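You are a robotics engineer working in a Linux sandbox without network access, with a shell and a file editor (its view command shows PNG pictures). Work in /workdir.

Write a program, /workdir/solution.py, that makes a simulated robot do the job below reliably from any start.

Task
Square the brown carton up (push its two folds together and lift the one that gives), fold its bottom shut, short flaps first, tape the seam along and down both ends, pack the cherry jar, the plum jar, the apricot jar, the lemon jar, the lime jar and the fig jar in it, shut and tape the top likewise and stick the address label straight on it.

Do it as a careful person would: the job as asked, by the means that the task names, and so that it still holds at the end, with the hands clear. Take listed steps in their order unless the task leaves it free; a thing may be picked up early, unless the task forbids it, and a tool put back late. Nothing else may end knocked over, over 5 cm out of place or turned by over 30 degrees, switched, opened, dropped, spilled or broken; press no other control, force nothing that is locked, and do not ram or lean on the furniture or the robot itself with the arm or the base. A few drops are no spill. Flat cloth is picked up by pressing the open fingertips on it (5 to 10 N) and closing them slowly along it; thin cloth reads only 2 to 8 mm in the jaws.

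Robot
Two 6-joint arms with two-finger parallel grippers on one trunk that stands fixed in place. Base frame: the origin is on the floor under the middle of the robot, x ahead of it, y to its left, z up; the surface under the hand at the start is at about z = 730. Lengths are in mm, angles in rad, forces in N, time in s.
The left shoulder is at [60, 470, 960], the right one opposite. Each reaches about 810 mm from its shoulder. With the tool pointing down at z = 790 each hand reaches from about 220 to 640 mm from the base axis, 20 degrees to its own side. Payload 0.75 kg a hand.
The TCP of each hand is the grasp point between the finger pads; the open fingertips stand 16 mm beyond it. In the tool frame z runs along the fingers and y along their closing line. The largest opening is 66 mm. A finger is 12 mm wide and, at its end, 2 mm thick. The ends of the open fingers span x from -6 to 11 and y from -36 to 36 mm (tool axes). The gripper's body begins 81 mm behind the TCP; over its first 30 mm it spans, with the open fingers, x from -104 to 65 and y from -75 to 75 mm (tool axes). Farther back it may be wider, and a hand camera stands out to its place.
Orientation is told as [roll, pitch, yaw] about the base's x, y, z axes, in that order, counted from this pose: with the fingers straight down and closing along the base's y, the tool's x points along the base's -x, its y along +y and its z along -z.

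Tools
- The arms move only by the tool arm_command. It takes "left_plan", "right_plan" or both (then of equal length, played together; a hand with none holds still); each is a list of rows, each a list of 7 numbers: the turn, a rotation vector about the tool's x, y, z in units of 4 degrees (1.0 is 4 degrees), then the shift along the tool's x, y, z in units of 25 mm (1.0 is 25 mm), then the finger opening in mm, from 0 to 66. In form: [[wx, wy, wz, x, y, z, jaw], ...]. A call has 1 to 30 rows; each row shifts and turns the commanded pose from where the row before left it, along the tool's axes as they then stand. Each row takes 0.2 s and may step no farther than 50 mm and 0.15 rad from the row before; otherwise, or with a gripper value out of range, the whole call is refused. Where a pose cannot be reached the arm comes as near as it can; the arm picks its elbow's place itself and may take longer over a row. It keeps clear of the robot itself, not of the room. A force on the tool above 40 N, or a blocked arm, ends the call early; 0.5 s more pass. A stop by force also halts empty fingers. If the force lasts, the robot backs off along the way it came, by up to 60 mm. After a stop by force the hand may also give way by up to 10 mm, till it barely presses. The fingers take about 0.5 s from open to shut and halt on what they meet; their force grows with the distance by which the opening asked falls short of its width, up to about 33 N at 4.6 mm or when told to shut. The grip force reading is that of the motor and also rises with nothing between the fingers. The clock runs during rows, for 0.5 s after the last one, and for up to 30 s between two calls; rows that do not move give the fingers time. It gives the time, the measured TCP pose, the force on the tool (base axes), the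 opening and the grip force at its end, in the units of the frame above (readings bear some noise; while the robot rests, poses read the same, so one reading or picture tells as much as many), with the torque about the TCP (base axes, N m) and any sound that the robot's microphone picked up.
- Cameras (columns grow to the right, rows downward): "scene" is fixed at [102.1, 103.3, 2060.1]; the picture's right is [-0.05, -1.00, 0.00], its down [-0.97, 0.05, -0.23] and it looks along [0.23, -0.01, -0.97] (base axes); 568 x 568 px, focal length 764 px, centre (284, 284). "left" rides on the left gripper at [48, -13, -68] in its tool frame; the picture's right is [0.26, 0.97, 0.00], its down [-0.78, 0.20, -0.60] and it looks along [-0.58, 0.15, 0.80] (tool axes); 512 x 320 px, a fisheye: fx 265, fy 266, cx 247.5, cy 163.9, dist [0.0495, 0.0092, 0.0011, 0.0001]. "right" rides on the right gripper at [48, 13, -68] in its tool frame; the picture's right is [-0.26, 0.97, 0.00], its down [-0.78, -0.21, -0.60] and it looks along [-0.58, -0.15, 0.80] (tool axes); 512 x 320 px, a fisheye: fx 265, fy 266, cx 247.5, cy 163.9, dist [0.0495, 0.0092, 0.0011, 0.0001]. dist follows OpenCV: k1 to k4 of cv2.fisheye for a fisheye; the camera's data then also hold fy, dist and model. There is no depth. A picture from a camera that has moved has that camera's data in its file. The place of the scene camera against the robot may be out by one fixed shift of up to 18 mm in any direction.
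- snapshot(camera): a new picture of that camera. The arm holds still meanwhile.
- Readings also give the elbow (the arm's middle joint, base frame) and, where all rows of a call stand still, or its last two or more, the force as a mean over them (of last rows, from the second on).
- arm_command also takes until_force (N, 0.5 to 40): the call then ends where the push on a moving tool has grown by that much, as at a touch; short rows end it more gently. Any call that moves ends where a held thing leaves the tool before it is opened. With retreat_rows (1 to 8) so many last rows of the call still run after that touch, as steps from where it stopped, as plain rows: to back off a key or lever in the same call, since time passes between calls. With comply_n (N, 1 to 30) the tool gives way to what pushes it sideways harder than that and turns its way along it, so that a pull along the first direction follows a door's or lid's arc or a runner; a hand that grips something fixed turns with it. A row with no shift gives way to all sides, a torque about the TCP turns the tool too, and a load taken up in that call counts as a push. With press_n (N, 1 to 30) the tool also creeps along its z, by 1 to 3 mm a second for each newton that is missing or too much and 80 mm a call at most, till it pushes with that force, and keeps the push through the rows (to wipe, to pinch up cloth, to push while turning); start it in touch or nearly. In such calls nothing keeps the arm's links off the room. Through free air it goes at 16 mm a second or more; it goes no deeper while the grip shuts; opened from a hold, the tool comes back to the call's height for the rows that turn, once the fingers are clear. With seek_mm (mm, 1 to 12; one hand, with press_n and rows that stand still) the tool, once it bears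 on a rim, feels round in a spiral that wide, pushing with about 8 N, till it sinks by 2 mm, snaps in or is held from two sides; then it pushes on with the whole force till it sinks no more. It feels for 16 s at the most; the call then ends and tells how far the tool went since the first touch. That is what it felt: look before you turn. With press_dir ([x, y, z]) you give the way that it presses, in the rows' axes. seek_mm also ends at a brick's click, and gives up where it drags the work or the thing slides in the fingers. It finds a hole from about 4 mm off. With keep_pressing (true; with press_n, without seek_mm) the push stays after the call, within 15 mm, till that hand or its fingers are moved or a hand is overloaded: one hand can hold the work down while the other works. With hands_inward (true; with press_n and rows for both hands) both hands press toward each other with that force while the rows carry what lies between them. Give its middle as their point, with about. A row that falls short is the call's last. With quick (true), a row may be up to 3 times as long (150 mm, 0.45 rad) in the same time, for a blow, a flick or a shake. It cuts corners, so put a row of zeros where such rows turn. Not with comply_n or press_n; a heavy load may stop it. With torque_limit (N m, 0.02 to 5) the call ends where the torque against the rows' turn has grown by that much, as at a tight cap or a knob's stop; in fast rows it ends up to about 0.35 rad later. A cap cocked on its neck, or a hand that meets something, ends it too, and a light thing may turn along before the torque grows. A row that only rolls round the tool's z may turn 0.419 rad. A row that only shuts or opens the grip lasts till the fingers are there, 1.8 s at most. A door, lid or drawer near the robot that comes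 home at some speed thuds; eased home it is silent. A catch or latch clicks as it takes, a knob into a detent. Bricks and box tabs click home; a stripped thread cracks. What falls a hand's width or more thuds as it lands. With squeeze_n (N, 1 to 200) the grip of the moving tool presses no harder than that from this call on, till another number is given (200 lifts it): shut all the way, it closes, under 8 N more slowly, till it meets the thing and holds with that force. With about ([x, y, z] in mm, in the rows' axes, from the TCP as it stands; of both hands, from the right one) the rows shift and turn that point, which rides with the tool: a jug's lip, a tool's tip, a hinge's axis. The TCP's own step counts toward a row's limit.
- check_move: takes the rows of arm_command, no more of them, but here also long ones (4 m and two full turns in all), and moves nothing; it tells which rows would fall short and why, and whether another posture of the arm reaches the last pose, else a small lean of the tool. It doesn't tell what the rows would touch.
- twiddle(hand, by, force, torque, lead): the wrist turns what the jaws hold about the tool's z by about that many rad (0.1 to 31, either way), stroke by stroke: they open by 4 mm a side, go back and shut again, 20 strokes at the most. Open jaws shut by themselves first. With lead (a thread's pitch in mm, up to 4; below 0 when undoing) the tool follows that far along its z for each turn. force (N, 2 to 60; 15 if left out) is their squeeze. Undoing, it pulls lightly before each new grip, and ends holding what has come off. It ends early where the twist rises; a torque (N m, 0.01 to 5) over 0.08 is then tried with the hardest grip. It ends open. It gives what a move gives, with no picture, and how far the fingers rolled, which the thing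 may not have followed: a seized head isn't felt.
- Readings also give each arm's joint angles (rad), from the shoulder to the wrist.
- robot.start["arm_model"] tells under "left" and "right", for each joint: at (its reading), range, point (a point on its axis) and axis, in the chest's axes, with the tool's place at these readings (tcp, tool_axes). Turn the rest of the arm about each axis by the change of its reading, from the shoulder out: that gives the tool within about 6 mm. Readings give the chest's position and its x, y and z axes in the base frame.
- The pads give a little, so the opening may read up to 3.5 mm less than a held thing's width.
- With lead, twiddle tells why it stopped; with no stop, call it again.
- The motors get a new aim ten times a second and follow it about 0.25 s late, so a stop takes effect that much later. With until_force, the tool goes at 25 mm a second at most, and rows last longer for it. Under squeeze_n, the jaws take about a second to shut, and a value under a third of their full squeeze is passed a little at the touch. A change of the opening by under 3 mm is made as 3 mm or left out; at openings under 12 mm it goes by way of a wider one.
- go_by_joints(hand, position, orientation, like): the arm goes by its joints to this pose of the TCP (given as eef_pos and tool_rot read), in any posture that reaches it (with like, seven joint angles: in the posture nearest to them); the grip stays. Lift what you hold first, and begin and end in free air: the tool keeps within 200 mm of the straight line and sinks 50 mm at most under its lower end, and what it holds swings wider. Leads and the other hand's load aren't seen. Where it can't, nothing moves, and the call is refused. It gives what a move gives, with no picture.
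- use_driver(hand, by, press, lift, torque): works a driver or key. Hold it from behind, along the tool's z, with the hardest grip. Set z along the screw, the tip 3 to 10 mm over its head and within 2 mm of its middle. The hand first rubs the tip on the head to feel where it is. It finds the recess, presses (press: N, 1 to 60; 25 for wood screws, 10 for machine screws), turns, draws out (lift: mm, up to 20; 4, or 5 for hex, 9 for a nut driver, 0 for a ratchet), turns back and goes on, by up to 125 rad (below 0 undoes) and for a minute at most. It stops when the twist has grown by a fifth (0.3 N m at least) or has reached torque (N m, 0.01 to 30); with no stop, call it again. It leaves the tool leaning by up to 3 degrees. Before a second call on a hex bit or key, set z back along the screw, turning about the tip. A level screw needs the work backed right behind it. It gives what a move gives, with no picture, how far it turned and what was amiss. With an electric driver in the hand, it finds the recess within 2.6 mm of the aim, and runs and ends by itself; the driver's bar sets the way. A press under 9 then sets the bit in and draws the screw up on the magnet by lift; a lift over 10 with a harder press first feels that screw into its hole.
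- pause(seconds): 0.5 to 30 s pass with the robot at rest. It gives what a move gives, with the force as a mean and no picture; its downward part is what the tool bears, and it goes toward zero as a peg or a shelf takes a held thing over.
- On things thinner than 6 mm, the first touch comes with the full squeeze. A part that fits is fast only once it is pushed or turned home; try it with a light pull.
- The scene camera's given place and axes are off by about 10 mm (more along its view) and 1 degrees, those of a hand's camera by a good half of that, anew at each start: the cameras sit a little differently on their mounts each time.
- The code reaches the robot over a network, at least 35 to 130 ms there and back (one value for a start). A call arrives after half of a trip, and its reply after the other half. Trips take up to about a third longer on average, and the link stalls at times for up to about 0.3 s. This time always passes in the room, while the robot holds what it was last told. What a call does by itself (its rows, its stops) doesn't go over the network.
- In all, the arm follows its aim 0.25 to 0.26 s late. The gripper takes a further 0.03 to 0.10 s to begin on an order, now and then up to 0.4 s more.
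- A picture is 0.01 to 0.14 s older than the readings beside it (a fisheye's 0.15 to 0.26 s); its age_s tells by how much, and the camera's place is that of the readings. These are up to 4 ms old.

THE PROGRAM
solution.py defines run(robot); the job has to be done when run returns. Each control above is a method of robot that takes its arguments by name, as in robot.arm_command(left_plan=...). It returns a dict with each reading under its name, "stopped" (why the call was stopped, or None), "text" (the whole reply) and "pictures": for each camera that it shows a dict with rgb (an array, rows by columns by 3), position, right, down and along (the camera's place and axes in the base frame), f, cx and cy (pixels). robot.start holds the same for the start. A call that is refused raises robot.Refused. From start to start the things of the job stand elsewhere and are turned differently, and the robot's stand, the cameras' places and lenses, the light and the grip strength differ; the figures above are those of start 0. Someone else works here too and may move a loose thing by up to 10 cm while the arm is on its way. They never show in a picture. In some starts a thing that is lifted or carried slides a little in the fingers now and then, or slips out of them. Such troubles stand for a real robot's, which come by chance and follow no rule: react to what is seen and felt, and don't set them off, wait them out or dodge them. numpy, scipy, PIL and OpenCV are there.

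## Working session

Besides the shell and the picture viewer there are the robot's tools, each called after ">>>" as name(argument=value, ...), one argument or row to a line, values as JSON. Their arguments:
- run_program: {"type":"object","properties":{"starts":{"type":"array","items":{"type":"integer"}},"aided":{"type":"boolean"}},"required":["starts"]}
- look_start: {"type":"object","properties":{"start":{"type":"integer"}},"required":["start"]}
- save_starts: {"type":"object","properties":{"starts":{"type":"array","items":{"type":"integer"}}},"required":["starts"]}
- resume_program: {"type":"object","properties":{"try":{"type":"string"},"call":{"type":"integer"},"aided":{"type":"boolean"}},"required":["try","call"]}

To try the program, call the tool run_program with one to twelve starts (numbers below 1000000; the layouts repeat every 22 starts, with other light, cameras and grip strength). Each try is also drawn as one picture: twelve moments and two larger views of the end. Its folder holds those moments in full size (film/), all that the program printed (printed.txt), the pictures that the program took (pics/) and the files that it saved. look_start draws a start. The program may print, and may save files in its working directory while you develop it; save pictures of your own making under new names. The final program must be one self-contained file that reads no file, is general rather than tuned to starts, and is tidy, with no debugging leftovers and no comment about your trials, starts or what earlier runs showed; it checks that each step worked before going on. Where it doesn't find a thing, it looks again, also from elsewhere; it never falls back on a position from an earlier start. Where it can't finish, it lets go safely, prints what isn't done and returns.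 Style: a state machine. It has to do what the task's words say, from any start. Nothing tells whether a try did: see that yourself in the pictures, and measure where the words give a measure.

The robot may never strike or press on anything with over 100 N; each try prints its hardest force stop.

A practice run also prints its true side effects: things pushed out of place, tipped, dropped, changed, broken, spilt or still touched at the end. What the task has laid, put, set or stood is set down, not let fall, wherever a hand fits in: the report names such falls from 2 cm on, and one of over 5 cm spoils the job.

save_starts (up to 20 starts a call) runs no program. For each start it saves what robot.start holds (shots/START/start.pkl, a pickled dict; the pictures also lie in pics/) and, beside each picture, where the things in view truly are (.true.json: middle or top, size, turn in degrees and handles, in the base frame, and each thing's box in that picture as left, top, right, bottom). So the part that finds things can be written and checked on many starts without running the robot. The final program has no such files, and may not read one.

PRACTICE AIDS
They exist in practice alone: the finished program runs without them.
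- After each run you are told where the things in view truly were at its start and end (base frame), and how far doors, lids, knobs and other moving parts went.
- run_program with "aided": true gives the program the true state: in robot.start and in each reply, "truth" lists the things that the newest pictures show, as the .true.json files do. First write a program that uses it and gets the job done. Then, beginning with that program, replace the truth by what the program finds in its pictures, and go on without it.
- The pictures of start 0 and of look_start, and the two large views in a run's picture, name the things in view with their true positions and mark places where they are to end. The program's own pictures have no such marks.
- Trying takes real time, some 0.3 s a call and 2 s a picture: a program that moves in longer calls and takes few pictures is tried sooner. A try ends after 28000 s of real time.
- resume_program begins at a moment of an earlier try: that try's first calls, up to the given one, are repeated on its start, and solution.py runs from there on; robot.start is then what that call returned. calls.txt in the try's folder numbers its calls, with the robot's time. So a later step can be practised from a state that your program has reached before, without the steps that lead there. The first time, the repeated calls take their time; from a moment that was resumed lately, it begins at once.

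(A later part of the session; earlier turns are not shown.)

```bash
cd /workdir; sed -n 1,330p src/f_job.py
```

```text
# ---------------------------------------------------------------- the job

SURVEY = {'left': [(0.3, 0.7, 0.8, 0.1, 1.8, -1.3), (0.6, 0.9, 0.6, 1.0, 1.6, 0.7), (0.8, 0.1, 2.1, 1.5, 0.5, 0.0),
                   (1.1, 0.3, 1.7, -0.2, 0.6, -0.9), (1.4, 0.8, 0.8, -0.6, 1.6, 0.2)],
          'right': [(1.5, 0.8, 0.9, -1.1, 1.7, -1.4), (1.3, 0.5, 1.4, -0.6, 1.8, 0.1), (1.0, -0.1, 2.3, -1.0, 0.5, -0.7),
                    (0.6, 0.0, 2.0, 1.1, 0.5, 0.0), (0.4, 0.5, 1.2, 0.2, 1.6, -1.2)]}
FLAT_PLACE = pose([392, 195, TABLE], turn(Z, -12))  # where both arms can square the carton
FOLD_PLACE = (350, 115, 48)  # x, y and yaw at which both arms can fold the flaps of the standing carton
TAPE_PLACE = (345, 60, 27)
FLIP_PLACE = (385, 90, 12)
PACK_PLACE = (344, 2, 44)
OPEN_CARTON = Standing(*PACK_PLACE, 0, -44, -44, -44, -44, rim=TABLE + CARD + DEEP)
FLAT_HALF = vec(DEEP / 2 + FLAP, (LONG + SHORT) / 2, 0)


def near_place(p, *places):
    """Whether a jar at p stands too near to the standing carton at one of the places."""
    offsets = [np.abs((p - (x, y, 0)) @ turn(Z, yaw))[:2] for x, y, yaw in places]
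    return any(np.linalg.norm(np.maximum(offset - (LONG / 2, SHORT / 2), 0)) < 52 for offset in offsets)


def in_the_way(p, flat):
    """Whether a jar at p stands where the carton or the hands will have to be, with the flat carton's middle at flat."""
    for t in (0, 0.3, 0.6, 1):
        a, b, _ = apply(inv(blend(flat, FLAT_PLACE, t)), p)
        if abs(a) < 152 and abs(b) < 201 or abs(a) < 50 and abs(b) < 275:
            return True
    return near_place(p, FOLD_PLACE, TAPE_PLACE, FLIP_PLACE, PACK_PLACE)


JAR_IN_HAND = vec(2, 0, 4)
# Places in the carton: along, across and the floor's height; then the hand's heading and lean that keep it off the walls.
SLOTS = [(0, 29, 3, 232, -6), (0, -29, 3, 52, -6), (64, 33, 7, 224, -14), (64, -33, 7, 136, -14), (-64, 33, 7, -44, -14), (-64, -33, 7, 44, -14)]


def jar_hold(lid, yaw, lean):
    """The pose in which a hand holds a jar by its top, leaning toward the heading yaw."""
    R = aim(leaning(level(yaw), lean), level(yaw + 90))
    return pose(lid - 9 * Z - R @ JAR_IN_HAND, R)


def jar_paths(lid, lean, blocks):
    """The clear ways down to a jar's place with the hand leaning so."""
    holds = [jar_hold(lid, yaw, lean) for yaw in range(0, 360, 15)]
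    paths = [[shifted(backed(T, 40), 55 * Z), shifted(backed(T, 40), 25 * Z), backed(T, 30), T] for T in holds]
    return [path for path in paths if is_clear(path, blocks)]


def slot_paths(carton, side, slot):
    """The ways down to a place in the carton; the hand may come leaning, for more reach."""
    u, v, floor, yaw, lean = slot
    lid = apply(carton.T, [u, v, 0]) * (1, 1, 0) + (LID_LEVEL + floor + 1) * Z
    T, axis = jar_hold(lid, carton.yaw + yaw, lean), cross(lid - shoulder(side), Z)
    return [[shifted(about(lid, axis, tilt) @ T, 175 * Z), shifted(about(lid, axis, tilt / 3) @ T, 115 * Z), shifted(T, 60 * Z), T]
            for tilt in (0, 12, 24)]


class Job:
    tries = 0

    def __init__(self, robot):
        self.rig, self.jars, self.packed, self.carton = Traveller(robot), {}, {}, None

    def survey(self):
        rig = self.rig
        for side in SIDE:
            rig.go_by_joints(side, PARK)
        pictures = [rig.picture('scene')]
        for left, right in zip(SURVEY['left'], SURVEY['right']):
            rig.travel(66, left=vec(*left), right=vec(*right))
            pictures += [rig.picture(side) for side in SIDE]
        rig.park()
        self.jars = calibrate(rig, pictures)
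        for arm in rig.arms.values():
            arm.goal = arm.goal + arm.offset
        self.look()
        self.find_label()
        return 'make_room'

    def find_label(self):
        guess = spot_label(self.scene)
        self.label = None if guess is None else trace_label(self.scene, guess)
        if self.label is None:
            raise Trouble('the label is not to be seen')
        self.rig.blocks['feeder'] = feeder_blocks(self.label)[0]

    # ------------------------------------------------------------ handling jars

    def spot_jar(self, picture, name):
        """Where a picture shows a jar: at its old place or, if it has been moved, where no other one is known to be."""
        lid = trace_lid(picture, self.jars[name])
        if lid and lid_misfit(lid[1], name) < 1.5:
            return lid[0]
        strays = [(p, colour) for p, colour in find_lids(picture) if lid_misfit(colour, name) < 1
                  and all(np.linalg.norm(p - known) > 25 for other, known in self.jars.items() if other != name)]
        return min(strays, key=lambda lid: lid_misfit(lid[1], name) + np.linalg.norm(lid[0] - self.jars[name]) / 300, default=[None])[0]

    def find_jar(self, name, side):
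        """Where a jar is now, as the hand's camera sees it or, failing that, the scene camera."""
        for camera in (side, 'scene'):
            if camera == 'scene':
                self.rig.park()
            place = self.spot_jar(self.rig.picture(camera), name)
            if place is not None:
                return place
        raise Trouble(f'the {name} jar is not to be seen')

    def free_spots(self):
        return bare_spots(self.scene)

    def obstacles(self, name, carton=None):
        """What a hand must keep off when it takes the named jar."""
        jars = [Block(pose(p - 40 * Z), [0, 0, 20], JAR_RADIUS + 2) for other, p in self.jars.items() if other != name]
        return [*(carton or self.carton).parts, *feeder_blocks(self.label), *jars]

    def holds(self, lid, blocks):
        """The hands and leans with which a jar can be taken from a place."""
        ways = [(lean, jar_paths(lid, lean, blocks)) for lean in (12, 28, -28, 42, -42)]
        return [(side, lean) for lean, paths in ways for side in ('right', 'left') if self.rig.can(side, paths, 0.2)]

    def stays_in_reach(self, lid):
        """Whether a jar can still be taken from a place when the carton stands open."""
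        return bool(self.holds(lid, [*OPEN_CARTON.parts, *feeder_blocks(self.label)]))

    def follow_jars(self):
        """Note where the scene camera sees a jar that is no longer in its old place."""
        for name, old in self.jars.items():
            place = self.spot_jar(self.scene, name)
            if place is not None and 8 < np.linalg.norm(place - old) < 150:
                self.jars[name] = place

    def take_jar(self, name, side, lean):
        rig = self.rig
        rig.park(other(side))
        for _ in range(3):
            path, = rig.begin(66, **{side: jar_paths(self.jars[name], lean, self.obstacles(name))})
            rig.move(**{side: path[1]}, mm=20)
            shift = self.find_jar(name, side) - self.jars[name]
            self.jars[name] = self.jars[name] + shift
            if np.linalg.norm(shift) < 12 and apart(rig[side].aimed, path[1])[0] < 1:
                break
        else:
            raise Trouble(f'the {name} jar is not where it was seen')
        path = [shifted(T, shift) for T in path]
        rig.move(**{side: path[2:]}, mm=16, hold=1)
        self.note('at jar')
        rig.grip(side, 0, hold=2)
        rig.loads[side] = [[0, 0, 17, 30]]
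        rig.move(**{side: path[-2::-1]}, mm=20)
        self.note('lifted')
        if rig[side].gap < 38:
            raise Trouble(f'the {name} jar is not in the hand')

    def set_jar(self, side, path, jaw):
        rig = self.rig
        rig.move(**{side: path[1:-1]}, mm=20)
        rig.settle(side, within=2.5)
        rig.move(**{side: path[-1]}, mm=12, hold=1)
        self.note('jar down')
        held = rig[side].gap > 38
        rig.grip(side, jaw, hold=1)
        rig.loads[side] = ()
        rig.move(**{side: path[-2::-1]}, mm=22)
        if not held:
            raise Trouble('the jar has slipped out of the hand')

    def move_jar(self, name, *wishes):
        """Stand a jar on the nearest free spot that meets the first wish that can be met; False if there is none."""
        rig, blocks = self.rig, self.obstacles(name)
        holds = self.holds(self.jars[name], blocks)
        spots = sorted((spot for spot in self.free_spots() if all(np.linalg.norm(spot - p) > 70 for other, p in self.jars.items() if other != name)),
                       key=lambda spot: np.linalg.norm(spot - self.jars[name]))
        for spot in (spot for wish in wishes for spot in spots if holds and wish(spot)):
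            for side, lean in holds:
                paths = jar_paths(spot, lean, blocks)
                if rig.can(side, paths, 0.2):
                    self.take_jar(name, side, lean)
                    self.set_jar(side, *rig.begin(**{side: paths}), jaw=62)
                    self.jars[name] = spot
                    return True
        return False

    def clear_away(self, hinders):
        """Move one jar that hinders, or that would be out of reach for packing; False if none can or need be moved."""
        self.follow_jars()
        for name, p in sorted(self.jars.items(), key=lambda jar: jar[1][1]):
            if hinders(p) or not self.stays_in_reach(p):
                wishes = [lambda spot: not hinders(spot) and self.way_to_pack(name, spot, OPEN_CARTON, SLOTS[2:]),
                          lambda spot: not hinders(spot) and self.stays_in_reach(spot),
                          lambda spot: hinders(p) and not hinders(spot)]
                if self.move_jar(name, *wishes):
                    self.look()
                    return True
        return False

    def make_room(self):
        flat = self.carton.middle
        return 'make_room' if self.clear_away(lambda p: in_the_way(p, flat)) else 'slide'

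    # ------------------------------------------------------------ setting the carton up

    def slide(self):
        """If the flat carton lies far off, push it nearer with two fingertips astride a corner."""
        rig, flat = self.rig, self.carton.middle
        way = (FLAT_PLACE - flat)[:3, 3] * (1, 1, 0)
        if np.linalg.norm(way) < (110 if way[0] > 0 else 90):
            return 'square'
        corner = max((vec(a, b, 0) for a in (-1, 1) for b in (-1, 1)), key=lambda c: -way @ flat[:3, :3] @ (c * FLAT_HALF))
        inward = -unit(flat[:3, :3] @ corner)
        touch = apply(flat, corner * FLAT_HALF) * (1, 1, 0) + TABLE * Z + 28 * inward
        side = 'left' if touch[1] > 0 else 'right'
        start = tip(touch, aim(-Z, cross(Z, inward)))
        path = [shifted(start, 55 * Z - 22 * inward), shifted(start, -22 * inward), start, shifted(start, 0.8 * way)]
        path, = rig.begin(66, **{side: either_roll(path)})
        rig.move(**{side: shifted(path[1], 6 * Z)}, mm=15, hold=1)
        depth, = rig.touch_down(side)
        rig.move(**{side: [shifted(T, (8 - depth) * Z) for T in path[2:]]}, mm=12)
        self.note('pushed')
        rig.move(**{side: shifted(path[-1], 55 * Z - 15 * inward)}, mm=20)
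        self.expect(Lying(*(self.carton.values + (*(0.8 * way[:2]), 0, 0))))
        self.look()
        return 'make_room'

    def square(self):
        """Push the folds together, follow the one that rises, and bend the walls well past square so that they stay.

        The flat carton buckles only if it is pushed between its two layers. So each hand stands on the table,
        leaning such that one corner of a fingertip is as high as the middle of its fold.
        """
        rig, found, G = self.rig, self.carton.T, FLAT_PLACE @ pose(-40 * Y)
        gap = (13, 16, 10)[self.tries % 3]
        corners = vec(6, 0, 16), vec(0, gap / 2 + 2, 16)

        def hands(way, opening, squeeze, left_lean, right_lean, roll=90, left_up=0, right_up=150, lift=0):
            wall, F, R = vec(0, -cos(opening), sin(opening)), blend(found, G, way), blend(found, G, max(way, 0.3))[:3, :3]
            points = (106 - squeeze) * Y + left_up * wall + (2.5 + lift) * Z, (squeeze - 105) * Y + right_up * wall + (gap + 4) * sin(28) * Z
            axes = R @ turn(X, -left_lean) @ turn(Z, roll) @ DOWN, R @ turn(X, right_lean) @ DOWN
            return [pose(apply(F, p) - A @ corner, A) for p, A, corner in zip(points, axes, (corners[0] * (roll / 90, 1, 1), corners[1]))]

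        stages = [(0, 0, -17, 11, 28), (0, 0, -9, 11, 28), (0, 0, 4, 11, 28), (0, 3, 3, 11, 28, 90, 0, 150, 1), (0, 15, 3, 11, 28, 90, 0, 150, 3),
                  (0, 30, 3, 11, 30, 90, 0, 148, 5), (0.5, 55, 3, 15, 38, 90, 0, 146, 6), (1, 75, 3, 26, 45, 90, 0, 143, 6),
                  (1, 80, -3, 36, 45, 30, 25, 141), (1, 84, -2, 50, 45, 0, 40, 141), (1, 100, 0, 65, 45, 0, 55, 140),
                  (1, 120, 0, 70, 45, 0, 60, 140)]
        left, right = zip(*[hands(*stage) for stage in stages])
        rig.begin({'left': 0, 'right': gap}, left=[[shifted(left[0], 60 * Z), *left]], right=[[shifted(right[0], 60 * Z), *right]])
        rig.move(left=shifted(left[0], 6 * Z), right=shifted(right[0], 6 * Z), mm=15, hold=1)
        left, right = [[shifted(T, (7.2 - depth) * Z) for T in path] for path, depth in zip((left, right), rig.touch_down(*SIDE))]
        self.note('down')

        def span():
            return np.linalg.norm(apply(rig['left'].at, corners[0]) - apply(rig['right'].at, corners[1]))

        def squeeze(force):
            return {side: -SIDE[side] * force * found[:3, 1] for side in SIDE}

        rig.move(left=[shifted(left[0], 3 * Z), left[1]], right=[shifted(right[0], 3 * Z), right[1]], mm=8, hold=1)
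        rig.settle(*SIDE, within=0.8)
        self.note('near')
        rig.move(left=left[2], right=right[2], mm=5, hold=1)
        flat = span()
        self.note('touch')
        rig.move(left=[left[3]] * 4, right=[right[3]] * 4, push=squeeze(20), hold=2)
        self.note(f'squeezed {flat:.0f} {span():.0f}')
        rig.move(left=left[4:6], right=right[4:6], mm=7, push=squeeze(12), hold=1)
        self.note(f'30 {span():.0f}')
        rig.move(left=left[6:8], right=right[6:8], mm=9, deg=4, push=NO_PUSH)
        self.note('75')
        rig.move(left=left[8:10], right=right[8:10], mm=9, deg=7)
        self.note('84')
        rig.move(left=left[10:], right=right[10:], mm=9, deg=4)
        self.note('120')
        across = G[:3, 1]
        rig.move(left=[shifted(left[-1], 22 * across + 10 * Z), shifted(left[-1], 90 * across + 110 * Z)], mm=25)
        rig.move(right=shifted(right[-1], 30 * across - 35 * Z), mm=8, hold=15)
        self.note('135')
        rig.move(right=[shifted(right[-1], b * across + z * Z) for b, z in ((20, -5), (-10, 30), (-50, 70), (-100, 110))], mm=9)
        self.expect(Lying(*G[:2, 3], heading(G[:3, 0]), 88))
        self.look()
        return 'stand'

    def stand(self):
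        """Take the upper bottom flap and stand the carton on its top end."""
        rig, lying = self.rig, self.carton
        start, yaw = lying.middle[:3, 3], lying.values[2]

        def hand(t):
            a = 90 * t
            middle = start + (FOLD_PLACE - start) * t * t
            middle[2] = TABLE + 76 * cos(a) + 131 * sin(a) + 22 * min(1, 3 * t)
            tube = pose(middle, turn(Z, yaw + (FOLD_PLACE[2] - 90 - yaw) * t * t) @ turn(Y, a))
            pitch = turn(Y, 19 - 17 * t)
            return tube @ pose([-113, lying.slope[1] / 2, 74.5], aim(pitch @ level(-8), pitch @ Z))

        path = [hand(t) for t in np.linspace(0, 1, 13)]
        path[0], path[1] = shifted(path[0], 13 * Z), shifted(path[1], 5 * Z)
        rig.begin(45, left=[[backed(path[0], 45), *path]])
        rig.move(left=path[0], mm=15, hold=1)
        self.pinch('left')
        rig.move(left=path[1:], mm=18, deg=4)
        self.note('turned')
        rig.move(left=shifted(path[-1], -24 * Z), mm=8, hold=1)
        self.note('set')
        rig.grip('left', 45, hold=1)
        rig.move(left=shifted(path[-1], 30 * Z) @ pose(0 * Z, turn(X, -18)), mm=20)
        self.expect(Standing(*FOLD_PLACE, 0, 0, 0, 0, 0, rim=TABLE + FLAP + DEEP))
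        self.look()
        return 'crease'

    def pinch(self, side):
        self.rig.grip(side, 0, hold=2)
        self.note('pinched')

    def expect(self, carton):
        self.carton = carton
        self.rig.blocks['carton'] = carton.block()

    # ------------------------------------------------------------ folding an end shut

    def crease(self):
        """Bend each short flap in between the long ones, where it keeps the carton square."""
        rig = self.rig
        for i in SHORT_FLAPS:
            carton = self.carton
            if carton.flaps[i] > 12:
                continue
            placed = Standing(*FOLD_PLACE, carton.skew / 2, *carton.flaps, rim=carton.rim)
            flaps = [carton.flap(i)] + [placed.flap(i, a) for a in (carton.flaps[i], 16, 32, 48, 35, 21)]
            path = [flap @ pose(60 * Z, DOWN) for flap in flaps]
```

```bash
cd /workdir; sed -n 330,680p src/f_job.py
```

```text
            path = [flap @ pose(60 * Z, DOWN) for flap in flaps]
            path, = rig.begin(40, left=either_roll([backed(path[0], 55), *path, backed(path[-1], 55)]))
            rig.move(left=path[1], mm=20, hold=1)
            self.pinch('left')
            rig.move(left=path[2:-1], mm=12, deg=4)
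            rig.grip('left', 40, hold=1)
            rig.move(left=path[-1], mm=25)
            self.expect(placed.folded({i: 20}))
            self.look()
        return 'fold_short'

    def fingertip(self, i, angle, lean, along=0.0):
        """The pose in which shut fingers bear on the outside of a flap that is at this angle."""
        inward = -self.carton.flap(i, 0)[:3, 1]
        return tip(apply(self.carton.flap(i, angle), [along, 0, 53 if i in SHORT_FLAPS else 48]), aim(leaning(inward, lean), cross(Z, inward)))

    def push_path(self, i, start, last, rest, leans, along=0.0):
        """A fingertip's way as it comes down outside a flap, pushes it in, lets it come back gently and leaves it."""
        inward, back = np.linspace(max(start - 25, -35), last, 10), np.linspace(last, rest - 22, 5)
        path = [self.fingertip(i, a, np.interp(a, (70, max(last, 71)), leans), along) for a in (*inward, *back)]
        outside = shifted(path[0], max(FLAP * sin(-start) - 10, 0) * self.carton.flap(i, 0)[:3, 1])
        return [shifted(outside, 50 * Z), outside, *path, shifted(path[-1], 80 * Z)]

    def push_pair(self, flaps, last, rest, leans, hold=15):
        """Push two opposite flaps in at once, so that the carton stays put."""
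        rig = self.rig
        left, right = rig.begin(0, **{side: [self.push_path(i, self.carton.flaps[i], last, rest, leans)] for side, i in zip(SIDE, flaps)})
        for part, mm, rows in ((slice(1, 2), 20, 0), (slice(2, 12), 10, hold), (slice(12, 17), 7, 0), (slice(17, 18), 25, 0)):
            rig.move(left=left[part], right=right[part], mm=mm, hold=rows)
            self.note('pair')
        self.expect(self.carton.folded(dict.fromkeys(flaps, rest)))
        self.look()

    def fold_short(self):
        """Bend the short flaps as far as they go, so that they stay nearly level."""
        self.push_pair(SHORT_FLAPS, *((134, 78) if self.packed else (150, 82)), (45, 30))
        return 'fold_over' if self.packed else 'fold_long'

    def fold_over(self):
        """Fold the top's long flaps over the short ones, which the jars keep from being bent far enough to stay level.

        The right hand takes the first long flap loosely and so deep that its inner fingertip holds the near short flap down.
        """
        rig, carton = self.rig, self.carton
        roll = [carton.flap(1, a) @ tip([-46, 0, 7], aim(leaning(X, 53), Y)) for a in np.linspace(carton.flaps[1] / 2, 68, 9)]
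        hold = [self.fingertip(0, a, lean, 10) for a, lean in ((55, 40), (100, 35))]
        roll, = rig.begin(40, right=either_roll([shifted(backed(roll[0], 70), 12 * Z), shifted(roll[0], 20 * Z), *roll, backed(roll[-1], 90)]))
        rig.move(right=roll[1:3], mm=12, hold=1)
        rig.grip('right', 16, hold=1)
        self.note('caged')
        rig.begin(0, left=[[shifted(hold[0], 70 * Z), *hold]])
        rig.move(left=hold, mm=15, hold=1)
        self.note('held')
        rig.move(right=roll[3:6], mm=8, deg=3.5)
        self.note('25')
        rig.move(right=roll[6:9], mm=8, deg=3.5)
        self.note('50')
        rig.move(left=[shifted(hold[1], 25 * carton.u + 30 * Z), shifted(hold[1], 30 * carton.u + 130 * Z)], mm=20)
        rig.move(right=roll[9:-1], mm=8, deg=3.5)
        first = self.push_path(1, 62, 94, 51, (45, 45), 30)
        rig.begin(left=[first])
        rig.move(left=first[1:6], mm=15)
        self.note('taken')
        rig.move(right=roll[-1], mm=15)
        rig.move(left=first[6:12], mm=8)
        rig.move(left=[first[11]] * 2, push=-14 * Z)
        self.note('pinned')
        second, = rig.begin(0, right=[self.push_path(3, carton.flaps[3], 98, 51, (45, 50))])
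        rig.move(right=second[1], mm=20)
        rig.move(right=second[2:12], mm=10, hold=10)
        self.note('both')
        rig.move(left=first[12:17], right=second[12:17], mm=7, push=NO_PUSH)
        rig.move(left=first[17], right=second[17], mm=25)
        self.expect(carton.folded({0: 87, 1: 51, 2: 87, 3: 51}))
        self.look()
        return 'fetch_gun'

    def roll_flap(self, i, angle):
        """The right hand's pose as it holds a long flap by its near end."""
        end = 1 if i == 1 else -1
        return self.carton.flap(i, angle) @ pose([-88 * end, 0, 56], aim(leaning(end * X, 65), -end * Y))

    def fold_long(self):
        """Roll the first long flap in while the other hand keeps the far short flap out of its way."""
        rig, carton = self.rig, self.carton
        roll = [self.roll_flap(3, a) for a in np.linspace(carton.flaps[3], 55, 5)] + [self.roll_flap(3, 72)]
        hold = [self.fingertip(0, a, lean, -10) for a, lean in ((60, 40), (100, 35))]
        rig.begin(40, right=[[backed(roll[0], 60), *roll]])
        rig.move(right=roll[0], mm=15, hold=1)
        self.pinch('right')
        rig.begin(0, left=[[shifted(hold[0], 70 * Z), *hold]])
        rig.move(left=hold, mm=15, hold=1)
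        self.note('held')
        rig.move(right=roll[1:-1], mm=8, deg=3.5)
        self.note('55')
        rig.move(left=[shifted(hold[1], 25 * carton.u + 30 * Z), shifted(hold[1], 30 * carton.u + 30 * carton.v + 120 * Z)], mm=20)
        rig.park('left')
        rig.move(right=[roll[-1], self.roll_flap(3, 50)], mm=8, deg=4)
        self.expect(Standing(*TAPE_PLACE, carton.skew, 85, carton.flaps[1], 85, 31, rim=carton.rim))
        rig.move(right=[self.roll_flap(3, 50), self.roll_flap(3, 43)], mm=12, deg=3, hold=1)
        rig.grip('right', 25, hold=1)
        rig.move(right=backed(rig['right'].aimed, 60), mm=20)
        self.look()
        return 'fold_last'

    def fold_last(self):
        rig, carton = self.rig, self.carton
        roll = [self.roll_flap(1, a) for a in (*np.linspace(carton.flaps[1], 72, 6), 38)]
        roll, = rig.begin(40, right=either_roll([backed(roll[0], 60), *roll, backed(roll[-1], 60)]))
        rig.move(right=roll[1], mm=15, hold=1)
        self.pinch('right')
        rig.move(right=roll[2:-1], mm=8, deg=4)
        rig.grip('right', 25, hold=1)
        rig.move(right=roll[-1], mm=20)
        self.expect(carton.folded({1: 31}))
        self.look()
        return 'press_long'

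    def press_long(self):
        self.push_pair(LONG_FLAPS, 98, 51, (45, 50))
        return 'fetch_gun'

    # ------------------------------------------------------------ taping

    def gun_path(self, gun):
        """From a view over the roll down to the handle; a little askew where the wrist would be at its end."""
        for askew in (0, 4, -4, 8, -8, 12, -12):
            grasp = gun @ GUN_GRASP
            grasp = about(grasp[:3, 3], Z, askew) @ grasp
            path = [shifted(grasp, 40 * gun[:3, 0] + 170 * Z), shifted(grasp, 100 * Z), shifted(grasp, 45 * Z), grasp]
            if self.rig.can('left', [path], 0.08):
                return path
        raise Trouble('the tape gun is out of reach')

    def fetch_gun(self):
        rig = self.rig
        gun = self.find_gun()
        for _ in range(3):
            rig.begin(56, left=[self.gun_path(gun)])
            gun, last = self.find_gun(close=True), gun
            if apart(gun, last)[0] < 25:
                break
        path = self.gun_path(gun)
        grasp = path[-1]
        rig.begin(left=[path[1:]])
        rig.move(left=path[2:], mm=16, hold=1)
        self.pinch('left')
        self.gun_home = grasp
        rig.move(left=shifted(grasp, 190 * Z), mm=15, hold=1)
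        self.feel_gun()
        return 'aim_gun'

    def bar(self, u, v, height):
        """The pose in which the right fingers lie across the top of the carton."""
        return self.carton.T @ tip([u + 4, v, 8 + height], turn(Z, -9) @ aim(leaning(Y, 62), X))

    def aim_gun(self):
        way, tilt = self.tape_way()
        self.rig.begin(left=[[self.roller(stage, tilt)[0] for part in way.values() for stage in part]])
        self.feel_gun()
        self.note('aimed')
        return 'hold_shut'

    def hold_shut(self):
        rig = self.rig
        path = [self.bar(50, 38, 85), self.bar(50, 38, 55), self.bar(50, 24, 0)]
        rig.begin(30, right=[path])
        rig.move(right=path[1], mm=20)
        rig.move(right=path[2], mm=8, push=-10 * Z)
        rig.move(right=[path[2]] * 3, push=-22 * Z, hold=1)
        self.note('held')
        return 'tape'

    def roller(self, stage, tilt):
        """The left hand's pose and its push at a stage of the roller's way; the gun yields a little in the grip."""
        u, height, slant, along, up = stage
        force, back = vec(along, 0, up), -vec(cos(slant), 0, sin(slant))
        gun = pose([u, 0, height], turn(X, tilt) @ aim(Y, cross(Y, back)))
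        hand = gun @ inv(self.gun_grip)
        torque = cross(gun[:3, 3] - hand[:3, 3], force)[1] / 1000
        return self.carton.T @ about(hand[:3, 3], Y, -GRIP_YIELD * torque) @ hand, -self.carton.T[:3, :3] @ force

    def tape_way(self):
        """The first of the roller's ways, with the gun's tilt, that keeps the wrist well bent; or the best of them."""
        options = []
        for tilt in (0, 2, -2, 4, -4):
            for slants in ((97, 92, 80), (103, 100, 90), (93, 75, 62)):
                way = roller_way(*slants)
                path = [self.roller(stage, tilt)[0] for part in way.values() for stage in part]
                options.append((max([self.rig.ease('left', q, path) for q in postures('left', path[0])], default=-1), way, tilt))
                if options[-1][0] > 0.1:
                    return options[-1][1:]
        return max(options, key=lambda option: option[0])[1:]

    def roll(self, stages, tilt, mm=7):
        for stage in stages:
            hand, push = self.roller(stage, tilt)
            self.rig.move(left=between(self.rig['left'].aimed, hand, 4), push=push, mm=mm, deg=4)
            self.note(str(stage[:2]))

    def tape(self):
        rig = self.rig
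        self.look(park=False)
        self.feel_gun()
        way, tilt = self.tape_way()
        rig.begin(left=[[self.roller(stage, tilt)[0] for part in way.values() for stage in part]])
        rig['left'].bearing = self.gun_grip[:3, 3]
        for part, stages in way.items():
            if part == 'second half':
                rig.move(right=self.bar(50, 24, 18), mm=10, push=NO_PUSH)
                rig.move(right=[self.bar(50, -50, 18), self.bar(0, -50, 18)], mm=20)
                rig.move(right=self.bar(0, -50, 0), mm=6, push=-22 * Z, hold=1)
            free = not any(stages[-1][3:])
            self.roll(stages, tilt, 16 if free else 7)
            if free:
                rig.settle('left')
        rig['left'].bearing = np.zeros(3)
        rig.move(right=self.bar(0, -50, 70), mm=15, push=NO_PUSH)
        rig.park('right')
        self.look(park=False)
        return 'return_gun'

    def return_gun(self):
        rig, home = self.rig, self.gun_home
        rig.begin(left=[[shifted(home, 190 * Z), shifted(home, 150 * Z)]])
        rig.move(left=shifted(home, 2 * Z), mm=12, hold=1)
        self.note('down')
        rig.grip('left', 56, hold=1)
        rig.loads['left'] = ()
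        rig.move(left=shifted(home, 110 * Z), mm=25)
        self.look()
        return 'fetch_label' if self.packed else 'flip'

    # ------------------------------------------------------------ turning the carton over and packing it

    def stroke(self, side, quarter):
        """A hand's poses as it comes to a long wall, gives the carton a quarter turn toward itself and leaves it.

        The fingertips have a hold on the card only while they are nearly square to it.
        """
        s, start = SIDE[side], self.carton.values[:3]
        grip = vec(45, 0, -46) if quarter else vec(6, 0, 22)

        def hand(t, lift, half=78):
            a = 90 * (quarter + t)
            x, y, yaw = start + min(a / 90, 1) * (FLIP_PLACE - start)
            height = TABLE + 106 * sin(a) + (131 * cos(a) if a < 90 else -59 * cos(a))
            tube = pose([x, y, height + lift], turn(Z, yaw)) @ pose(-30 * sin(a) * X, turn(Y, -a))
            return tube @ pose(grip, turn(Y, 90 * (quarter + 1))) @ tip(half * s * Y, aim(leaning(-s * Y, 90 - 7 * t), s * X))

        return [hand(0, 50, 115), hand(0, 0, 98), hand(0, 0), hand(0, 20), *[hand(t, 25) for t in np.linspace(0.125, 1, 8)],
                hand(1, -2), hand(1, 2, 98), hand(1, 50, 115)]

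    def flip(self):
        """Press the long walls between both hands and turn the carton over, a quarter turn at a time."""
        rig = self.rig
        for quarter in (0, 1):
            left, right = rig.begin(48, **{side: [self.stroke(side, quarter)] for side in SIDE})
            squeeze = {side: 14 * path[2][:3, 2] for side, path in zip(SIDE, (left, right))}
            rig.move(left=left[1], right=right[1], mm=20)
            rig.move(left=left[2], right=right[2], mm=6)
            rig.move(left=[left[2]] * 3, right=[right[2]] * 3, push=squeeze, hold=1)
            self.note('squeezed')
            rig.move(left=left[3:8], right=right[3:8], mm=10, deg=5)
            self.note('turning')
            rig.move(left=left[8:12], right=right[8:12], mm=10, deg=5)
            self.note('turned')
            rig.move(left=left[12], right=right[12], mm=6, hold=1)
            self.note('down')
            rig.move(left=left[13], right=right[13], mm=6, push=NO_PUSH)
            rig.move(left=left[14], right=right[14], mm=20)
            self.note('off')
        self.expect(Standing(*FLIP_PLACE, 0, 0, 0, 0, 0, rim=TABLE + CARD + DEEP))
        self.look()
        return 'draw_near'

    def draw_near(self):
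        """Take the carton by a long flap and draw it to where both hands reach into it."""
        rig, carton = self.rig, self.carton
        if self.clear_away(lambda p: near_place(p, *np.linspace(carton.values[:3], PACK_PLACE, 3))):
            return 'draw_near'
        placed = Standing(*PACK_PLACE, 0, *carton.flaps, rim=carton.rim)
        path = [flap @ pose(60 * Z, DOWN) for flap in (carton.flap(1), placed.flap(1))]
        path, = rig.begin(40, left=either_roll([backed(path[0], 55), *path, backed(path[-1], 55)]))
        rig.move(left=path[1], mm=20, hold=1)
        self.pinch('left')
        rig.move(left=path[2], mm=12, deg=4, hold=1)
        rig.grip('left', 40, hold=1)
        rig.move(left=path[3], mm=25)
        self.expect(placed)
        self.look()
        return 'spread'

    def spread(self):
        """Bend the top flaps outward, two opposite ones at a time, to make way for the hands."""
        rig = self.rig
        for flaps in (LONG_FLAPS, SHORT_FLAPS):
            carton, paths = self.carton, {}
            for side, i in zip(SIDE, flaps):
                outward = carton.flap(i, 0)[:3, 1]
                R = aim(leaning(-outward, 20), cross(Z, outward))
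                angles = *np.linspace(carton.flaps[i] + 25, -90, 9), -65, -45, -28
                path = [tip(apply(carton.flap(i, a), np.interp(a, (-50, 25), (50, 64)) * Z), R) for a in angles]
                paths[side] = [[shifted(path[0], 50 * Z), *path, shifted(path[-1], 50 * Z)]]
            left, right = rig.begin(60, **paths)
            for part, mm, hold in ((slice(1, 2), 20, 0), (slice(2, 6), 9, 0), (slice(6, 10), 9, 3), (slice(10, 13), 9, 0), (slice(13, 14), 25, 0)):
                rig.move(left=left[part], right=right[part], mm=mm, hold=hold)
                self.note('spread')
            self.expect(carton.folded(dict.fromkeys(flaps, -44)))
            self.look()
        return 'pack'

    def way_to_pack(self, name, lid, carton, slots):
        """A hand and one of the places in the carton for a jar that stands there, or None."""
        for lean in sorted({slot[-1] for slot in slots}, key=abs):
            paths = jar_paths(lid, lean, self.obstacles(name, carton))
            for side in (side for side in ('right', 'left') if self.rig.can(side, paths, 0.15)):
                for slot in slots:
                    if slot[-1] == lean and self.rig.can(side, slot_paths(carton, side, slot), 0.08):
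                        return side, slot
        return None

    def pack(self):
        """Pack the next jar that can be had, if need be by way of a handier spot."""
        if not self.jars:
            return 'raise_long'
        self.follow_jars()
        carton, free = self.carton, [slot for slot in SLOTS if slot not in self.packed.values()]
        for name in (name for name in JARS if name in self.jars):
            way = self.way_to_pack(name, self.jars[name], carton, free)
            if way:
                side, slot = way
                self.take_jar(name, side, slot[-1])
                self.set_jar(side, *self.rig.begin(**{side: slot_paths(carton, side, slot)}), jaw=55)
                self.packed[name] = slot
                del self.jars[name]
            if way or self.move_jar(name, lambda spot: self.way_to_pack(name, spot, carton, free)):
                self.look()
                return 'pack'
        raise Trouble(f"out of reach: {', '.join(self.jars)}")

    def raise_long(self):
        self.push_pair(LONG_FLAPS, 8, -8, (45, 45), hold=2)
        return 'fold_short'
```

```bash
cd /workdir; cat dev/harness.py dev/mk.py dev/env.py dev/scan.py dev/x2.py
```

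```text
# ---- dev only
import pickle, sys, types, base64, traceback
np.set_printoptions(precision=2, suppress=True, linewidth=170)
DRY = False
_M = types.ModuleType('sol'); sys.modules['sol'] = _M; _mod = Rig.__module__
for _n, _c in list(globals().items()):
    if isinstance(_c, type) and _c.__module__ == _mod and _n[0] != '_' and _n not in dir(__import__('builtins')): _c.__module__ = 'sol'; setattr(_M, _n, _c)
_call = Rig.call
def _logged(self, name, **a):
    self.n = getattr(self, 'n', 0) + 1
    r = _call(self, name, **a)
    if 'truth' in r: self.truth = {t['name'].replace('brown carton ', ''): t for t in r['truth']}
    if 'time' in r: self.time = r['time']
    if 'left_force' in r: self.F = {s: r[s + '_force'] for s in SIDE}
    odd = [l[:150] for l in r['text'].split('\n') if l and not l.startswith(('left_', 'right_', 'chest', 'time', 'left joints allow', 'right joints allow', 'hardest press', 'stops so far'))]
    if odd and name not in ('snapshot', 'go_by_joints'): print('  note:', odd)
    return r
Rig.call = _logged
_pic = Rig.picture
def _picture(self, camera):
    p = _pic(self, camera)
    if not DRY:
        pickle.dump(dict(pic=p.__dict__.copy(), truth=getattr(self, 'truth', None), q={s: self[s].q for s in SIDE}, state=getattr(self, 'state', None), fix=getattr(self, 'fix', None),
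                         expect=getattr(self, 'expected', None)), open(f'p_{self.n:03d}_{camera}.pkl', 'wb'))
    return p
Rig.picture = _picture
def _ints(v): return np.round(v).astype(int).tolist()
def true_tube(g):
    t = g.truth; th = getattr(g, 'th', 90.0)
    for k in ('left wall', 'right wall'):
        if k in t: th = t[k]['now']
    if 'back wall' in t: th = 180 - t['back wall']['now']
    g.th = th; d = vec(-cos(th), sin(th), 0) * 75; u = 105 * X
    P = {'back wall': d, 'left wall': u, 'right wall': -u}
    for e, s in (('bottom', -1), ('top', 1)):
        P[f'front {e} flap'] = -d + Z * 56 * s; P[f'back {e} flap'] = d + Z * 56 * s
        P[f'left {e} flap'] = u + Z * 52 * s; P[f'right {e} flap'] = -u + Z * 52 * s
    A = [p for k, p in P.items() if k in t]; B = [t[k]['pivot'] if 'flap' in k else t[k]['centre'] for k in P if k in t]
    if 'inside' in t: A.append(-d + vec(0, 75, -50)); B.append(t['inside']['top'])
    if len(A) < 3: return None
    A = np.array(A); B = np.array(B, float); U, _, V = np.linalg.svd((B - B.mean(0)).T @ (A - A.mean(0)))
    R = U @ np.diag([1, 1, np.linalg.det(U @ V)]) @ V
    return g.fix @ pose(B.mean(0) - R @ A.mean(0), R), th, P
def true_carton(g, guess):
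    r = true_tube(g)
    if r is None: return guess
    C, th, P = r
    if abs(C[2, 2]) < 0.7:
        p = apply(C, P['front top flap'] * (1, 1, 0)); L = Lying(p[0], p[1], heading(C[:3, 2]), th); L.tilt = C[2, :3]
        return L
    end = 'top' if C[2, 2] > 0 else 'bottom'; ref = guess.yaw if isinstance(guess, Standing) else 40
    yaw = ref + wrap(heading(C[:3, 0]) - ref, 180); flaps = list(guess.flaps) if isinstance(guess, Standing) else [0] * 4
    for k, p in P.items():
        if end in k and k in g.truth: flaps[round((heading(C[:3, :3] @ (p * (1, 1, 0))) - yaw) / 90) % 4] = g.truth[k]['now']
    S = Standing(*C[:2, 3], yaw, wrap(heading(C[:3, :3] @ P['back wall']) - yaw - 90, 180), *flaps, rim=guess.rim if isinstance(guess, Standing) else C[2, 3] + 56); S.tilt = vec(*C[2, :2], C[2, 3] + 56)
    return S
def _show(c): return f"{type(c).__name__[0]}{_ints(c.values)}" + (f" t{np.round(c.tilt, 2).tolist()}" if hasattr(c, 'tilt') else '')
def _note(self, tag):
    g = self.rig; t = f"  [{getattr(g, 'time', 0):.0f}] {tag}"
    for s in SIDE:
        m = g[s]; A = m.at
        if np.abs(m.goal - PARK).max() > 0.06: t += f" {s[0].upper()} e{_ints(A[:3,3]-m.aimed[:3,3])} {apart(A,m.aimed)[1]:.0f}d F{_ints(g.F[s])} g{m.gap:.0f}"
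    if not DRY and hasattr(g, 'fix') and self.carton is not None: t += ' ' + _show(true_carton(g, self.carton))
    if not DRY and len(g.loads['left']) and 'red tape gun' in g.truth and hasattr(self, 'gun_grip'):
        B = inv(true_carton(g, self.carton).T) @ true_gun(g, g['left'].at[:3, :3] @ self.gun_grip[:3, :3]); t += f" roller{_ints(B[:3, 3])} h{math.degrees(math.atan2(-B[2, 0], -B[0, 0])):.0f} ax{_ints(57 * B[[0, 2], 2])}"
    if not DRY and not QUIET: print(t.replace(', ', ','))
Job.note = _note
_expect = Job.expect
def _expect2(self, c): _expect(self, c); self.rig.expected = (type(c).__name__, c.values, getattr(c, 'rim', None))
Job.expect = _expect2
def _true_look(self, park=True):
    g = self.rig
    if park: g.park()
    if DRY: return self.expect(self.carton or Lying(*DRY_FLAT))
    self.scene = g.picture('scene')
    if not hasattr(g, 'fix'):
        d = np.array([self.jars[k] - g.truth[k + ' jar']['centre'] for k in self.jars if k + ' jar' in g.truth]); g.fix = pose([*np.median(d, 0)[:2], 0]); print('  fix', g.fix[:2, 3], 'spread', d[:, :2].std(0))
    self.expect(true_carton(g, self.carton)); print(f"  [{g.time:.0f}] look {_show(self.carton)}".replace(', ', ','))
if not hasattr(Job, 'look') or TRUE_LOOK: Job.look = _true_look
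def _dump(job, state):
    g = job.rig; keep = g.robot, g.reading; g.robot = g.reading = None
    sc = job.__dict__.pop('scene', None); job.scene = sc if state in ('make_room', 'pack') else None; pickle.dump((job, state), open(f'ck_{g.n:03d}_{state}.pkl', 'wb')); g.robot, g.reading = keep; job.scene = sc
def run(robot):
    if RESUME:
        job, state = pickle.loads(base64.b64decode(RESUME)); job.rig.robot = robot; job.rig.reading = robot.start
        for a in job.rig.arms.values(): a.read(robot.start); a.__dict__.setdefault('bearing', np.zeros(3))
        state = FIRST or state; job.__dict__.setdefault('packed', {})
        if job.scene is None and state in ('draw_near', 'pack', 'make_room', 'fetch_label'): job.look()
        if not hasattr(job, 'label'): job.look(); job.find_label(); print('  label', job.label[:3, 3], heading(job.label[:3, 0]))
    else: job, state = Job(robot), 'survey'
    last = None; count = 0
    while state not in ('end', STOP):
        job.rig.state = state; print(f"{state} @{getattr(job.rig, 'n', 0)}"); count = count + 1 if state == last else 0; last = state
        if count > 14: break
        try: state = getattr(job, state)()
        except Trouble as e:
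            print('TROUBLE', e, [f.lineno for f in traceback.extract_tb(sys.exc_info()[2])][1:]); job.note('at'); 
            if not DRY: job.rig.picture('scene')
            break
        if not DRY: _dump(job, state)
def true_gun(g, guess):
    t = g.truth.get('red tape gun')
    if not t: return None
    c = np.array(t['centre']); h = np.array(t['handles'][0]); yaw = math.radians(t['yaw'])
    def res(w):
        R = guess @ spin(w)
        return [*(R @ vec(-93.4, -18.3, 0) - (h - c)), 100 * (math.acos(np.clip(R[2, 2], -1, 1)) - math.radians(t['tilt'])), 100 * (R[1, 0] * math.cos(yaw) - R[0, 0] * math.sin(yaw)), *(w * (300 if len(g.loads['left']) else 0.5, 0.5, 0.5))]
    R = guess @ spin(least_squares(res, np.full(3, 1e-3)).x)
    return g.fix @ pose(c + R @ vec(141.5, -50.5, 0), R)
def _find_gun(self, close=False):
    g = self.rig
    if DRY: return pose([550, 459, 755])
    if not close:
        g.begin(56, left=[[pose([450, 520, 1000], turn(Z, 150) @ DOWN)]]); g.picture('scene')
    g.picture('left'); G = true_gun(g, np.eye(3)); print('  gun', _ints(G[:3, 3]), round(heading(G[:3, 0]))); return G
def _feel_gun(self):
    g = self.rig; A = g['left'].at
    if DRY: H = pose(0 * Z, turn(Y, -8)) @ inv(GUN_GRASP)
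    else:
        g.loads['left'] = gun_load(inv(GUN_GRASP)); g.picture('left'); H = inv(A) @ true_gun(g, A[:3, :3] @ inv(GUN_GRASP)[:3, :3]); print('  grip', _ints(H[:3, 3]), _ints(np.degrees(rotvec(H[:3, :3] @ GUN_GRASP[:3, :3]))))
    self.gun_grip = H; g.loads['left'] = gun_load(H)
if not hasattr(Job, 'find_gun') or TRUE_LOOK: Job.find_gun = _find_gun; Job.feel_gun = _feel_gun
_travel = Traveller.travel
def _tr(self, jaw=None, **goals):
    _travel(self, jaw, **goals)
    for s in goals:
        if np.abs(self[s].q - self[s].goal).max() > 0.1: print('  OFF', s, self[s].q, self[s].goal)
Traveller.travel = _tr
"""mk.py [from=RUN:state[:k]] [first=state] [stop=state] [quiet] [see] [extra files] -> solution.py"""
import sys, glob, base64, os, py_compile
os.chdir('/workdir'); o = dict(a.split('=') for a in sys.argv[1:] if '=' in a); extra = [a for a in sys.argv[1:] if a.endswith('.py')]
src = ''.join(open(f).read() for f in sorted(glob.glob('src/[a-y]_*.py')))
resume = None
if 'from' in o:
    run, state, *k = o['from'].split(':'); d = sorted(glob.glob(f'runs/{run}*'))[-1]
    f = sorted(glob.glob(f'{d}/ck_*_{state}.pkl'))[int(k[0]) if k else 0]; resume = base64.b64encode(open(f, 'rb').read()).decode()
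    n = int(os.path.basename(f).split('_')[1]); print('resume', os.path.basename(d), n, open(d + '/calls.txt').read().split('\n')[n - 1])
src += f"\nRESUME = {resume!r}\nFIRST = {o.get('first')!r}\nSTOP = {o.get('stop')!r}\nQUIET = {'quiet' in sys.argv}\nTRUE_LOOK = {'see' not in sys.argv}\n"
src += open('dev/harness.py').read() + ''.join(open(f).read() for f in extra)
open('solution.py', 'w').write(src); py_compile.compile('solution.py', doraise=True)
import sys, glob, pickle
exec(''.join(open(f).read() for f in sorted(glob.glob('/workdir/src/[a-y]_*.py'))))
np.set_printoptions(precision=2, suppress=True, linewidth=170)
class _R: start = pickle.load(open('/workdir/shots/0/start.pkl', 'rb'))
job = Job(_R); rig = job.rig
def best(side, paths):
    return max([rig.ease(side, q, p) for p in paths for q in postures(side, p[0])] + [-1])
def limits(side, path):
    q = postures(side, path[0]); 
    if not q: return 'far'
    q = q[0]; out = [q]
    for T in path[1:]:
        q = nearest_posture(side, T, q)
        if q is None: return 'far'
        out.append(q)
    return np.min(out, 0), np.max(out, 0)
import types
M = types.ModuleType('sol'); sys.modules['sol'] = M; M.__dict__.update(globals())
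def ck(run, state, k=0):
    global job, rig
    job, _ = pickle.load(open(sorted(glob.glob(f'/workdir/runs/{run}*/ck_*_{state}.pkl'))[k], 'rb')); rig = job.rig
    for a in rig.arms.values(): a.__dict__.setdefault('bearing', np.zeros(3))
def pic(f):
    d = pickle.load(open(f, 'rb')); p = Picture.__new__(Picture); p.__dict__.update(d['pic']); return p, d
exec(open('/workdir/dev/env.py').read())
class Done(Exception): pass
def scan(fn, carton):
    """eases of all begin() calls in fn"""
    log = []
    def begin(jaw=None, **choices):
        out = []
        for side, paths in choices.items():
            e = [(rig.ease(side, q, p), k, j) for k, p in enumerate(paths) for j, q in enumerate(postures(side, p[0]))] or [(-1, 0, 0)]
            v, k, j = max(e, key=lambda t: t[0] - 0.05 * t[2]); log.append(f'{side[0]}{v:.2f}' + ('f' if j else '')); out.append(paths[k])
        return out
    rig.begin = begin
    for n in ('move', 'grip', 'park', 'settle'): setattr(rig, n, lambda *a, **k: None)
    job.look = job.note = job.feel_gun = lambda *a, **k: None
    job.carton = carton
    job.expect = lambda c: None
    fn(); return ' '.join(log)
def tape_ease(carton, droops=(33, 42)):
    job.carton = carton; out = []
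    for d in droops:
        job.gun_grip = gun_grip(d); path = [job.roller(s, 0)[0] for part in roller_way(97, 92, 80).values() for s in part]
        out.append(max([rig.ease('left', q, path) for q in postures('left', path[0])] + [-1]))
    return ' '.join(f'{v:.2f}' for v in out)
def why(side, q, path):
    w = {}
    for A, B in zip(path[:1] + path, path):
        for T in between(A, B, steps(A, B, 40, 8)):
            last, q = q, nearest_posture(side, T, q)
            if q is None: return 'far'
            points, radii = arm_balls(side, q, rig.loads[side])
            d = {f'q{i}': min(q[i] - RANGE[i, 0], RANGE[i, 1] - q[i]) for i in range(6)}
            d['elbow'] = (60 + math.sin(q[0]) * math.sin(q[1] + ELBOW_BEND) * UPPER_ARM) / 100 if side == 'left' and q[0] > 0 else 1
            d['bend'] = 2 * wrist_bend(last, q)[0] - 0.1
            for k, b in zip(('stand', 'leaflet'), ROOM[1:]): d[k] = 0.1 + np.min(b.distance(points) - radii) / 100
            for k, v in d.items(): w[k] = min(w.get(k, 9), v)
    return ' '.join(f'{k}={v:.2f}' for k, v in w.items() if v < 0.3)

def _inspect(self):
    rig, c = self.rig, self.carton
    for end, side in ((1, 'left'), (-1, 'right')):
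        target = apply(c.T, [105 * end, 0, -25]); opts = []
        for az in (0, 20, -20, 40, -40, 60, -60):
            for el in (35, 50):
                d = -(turn(Z, az) @ c.u * end * cos(el) + Z * sin(el))
                for r in range(0, 360, 45):
                    opts.append((abs(az) + el, viewpoint(side, target, d, 190, turn(d, r) @ cross(d, Z))))
        for cost, T in sorted(opts, key=lambda o: o[0]):
            if rig.can(side, [[T]], 0.1) and min(rig.clearance(side, q) for q in postures(side, T)) > 10:
                rig.begin(66, **{side: [[T]]}); rig.picture(side); print('view', cost); break
        rig.park()
    return 'end'
Job.inspect = _inspect
```

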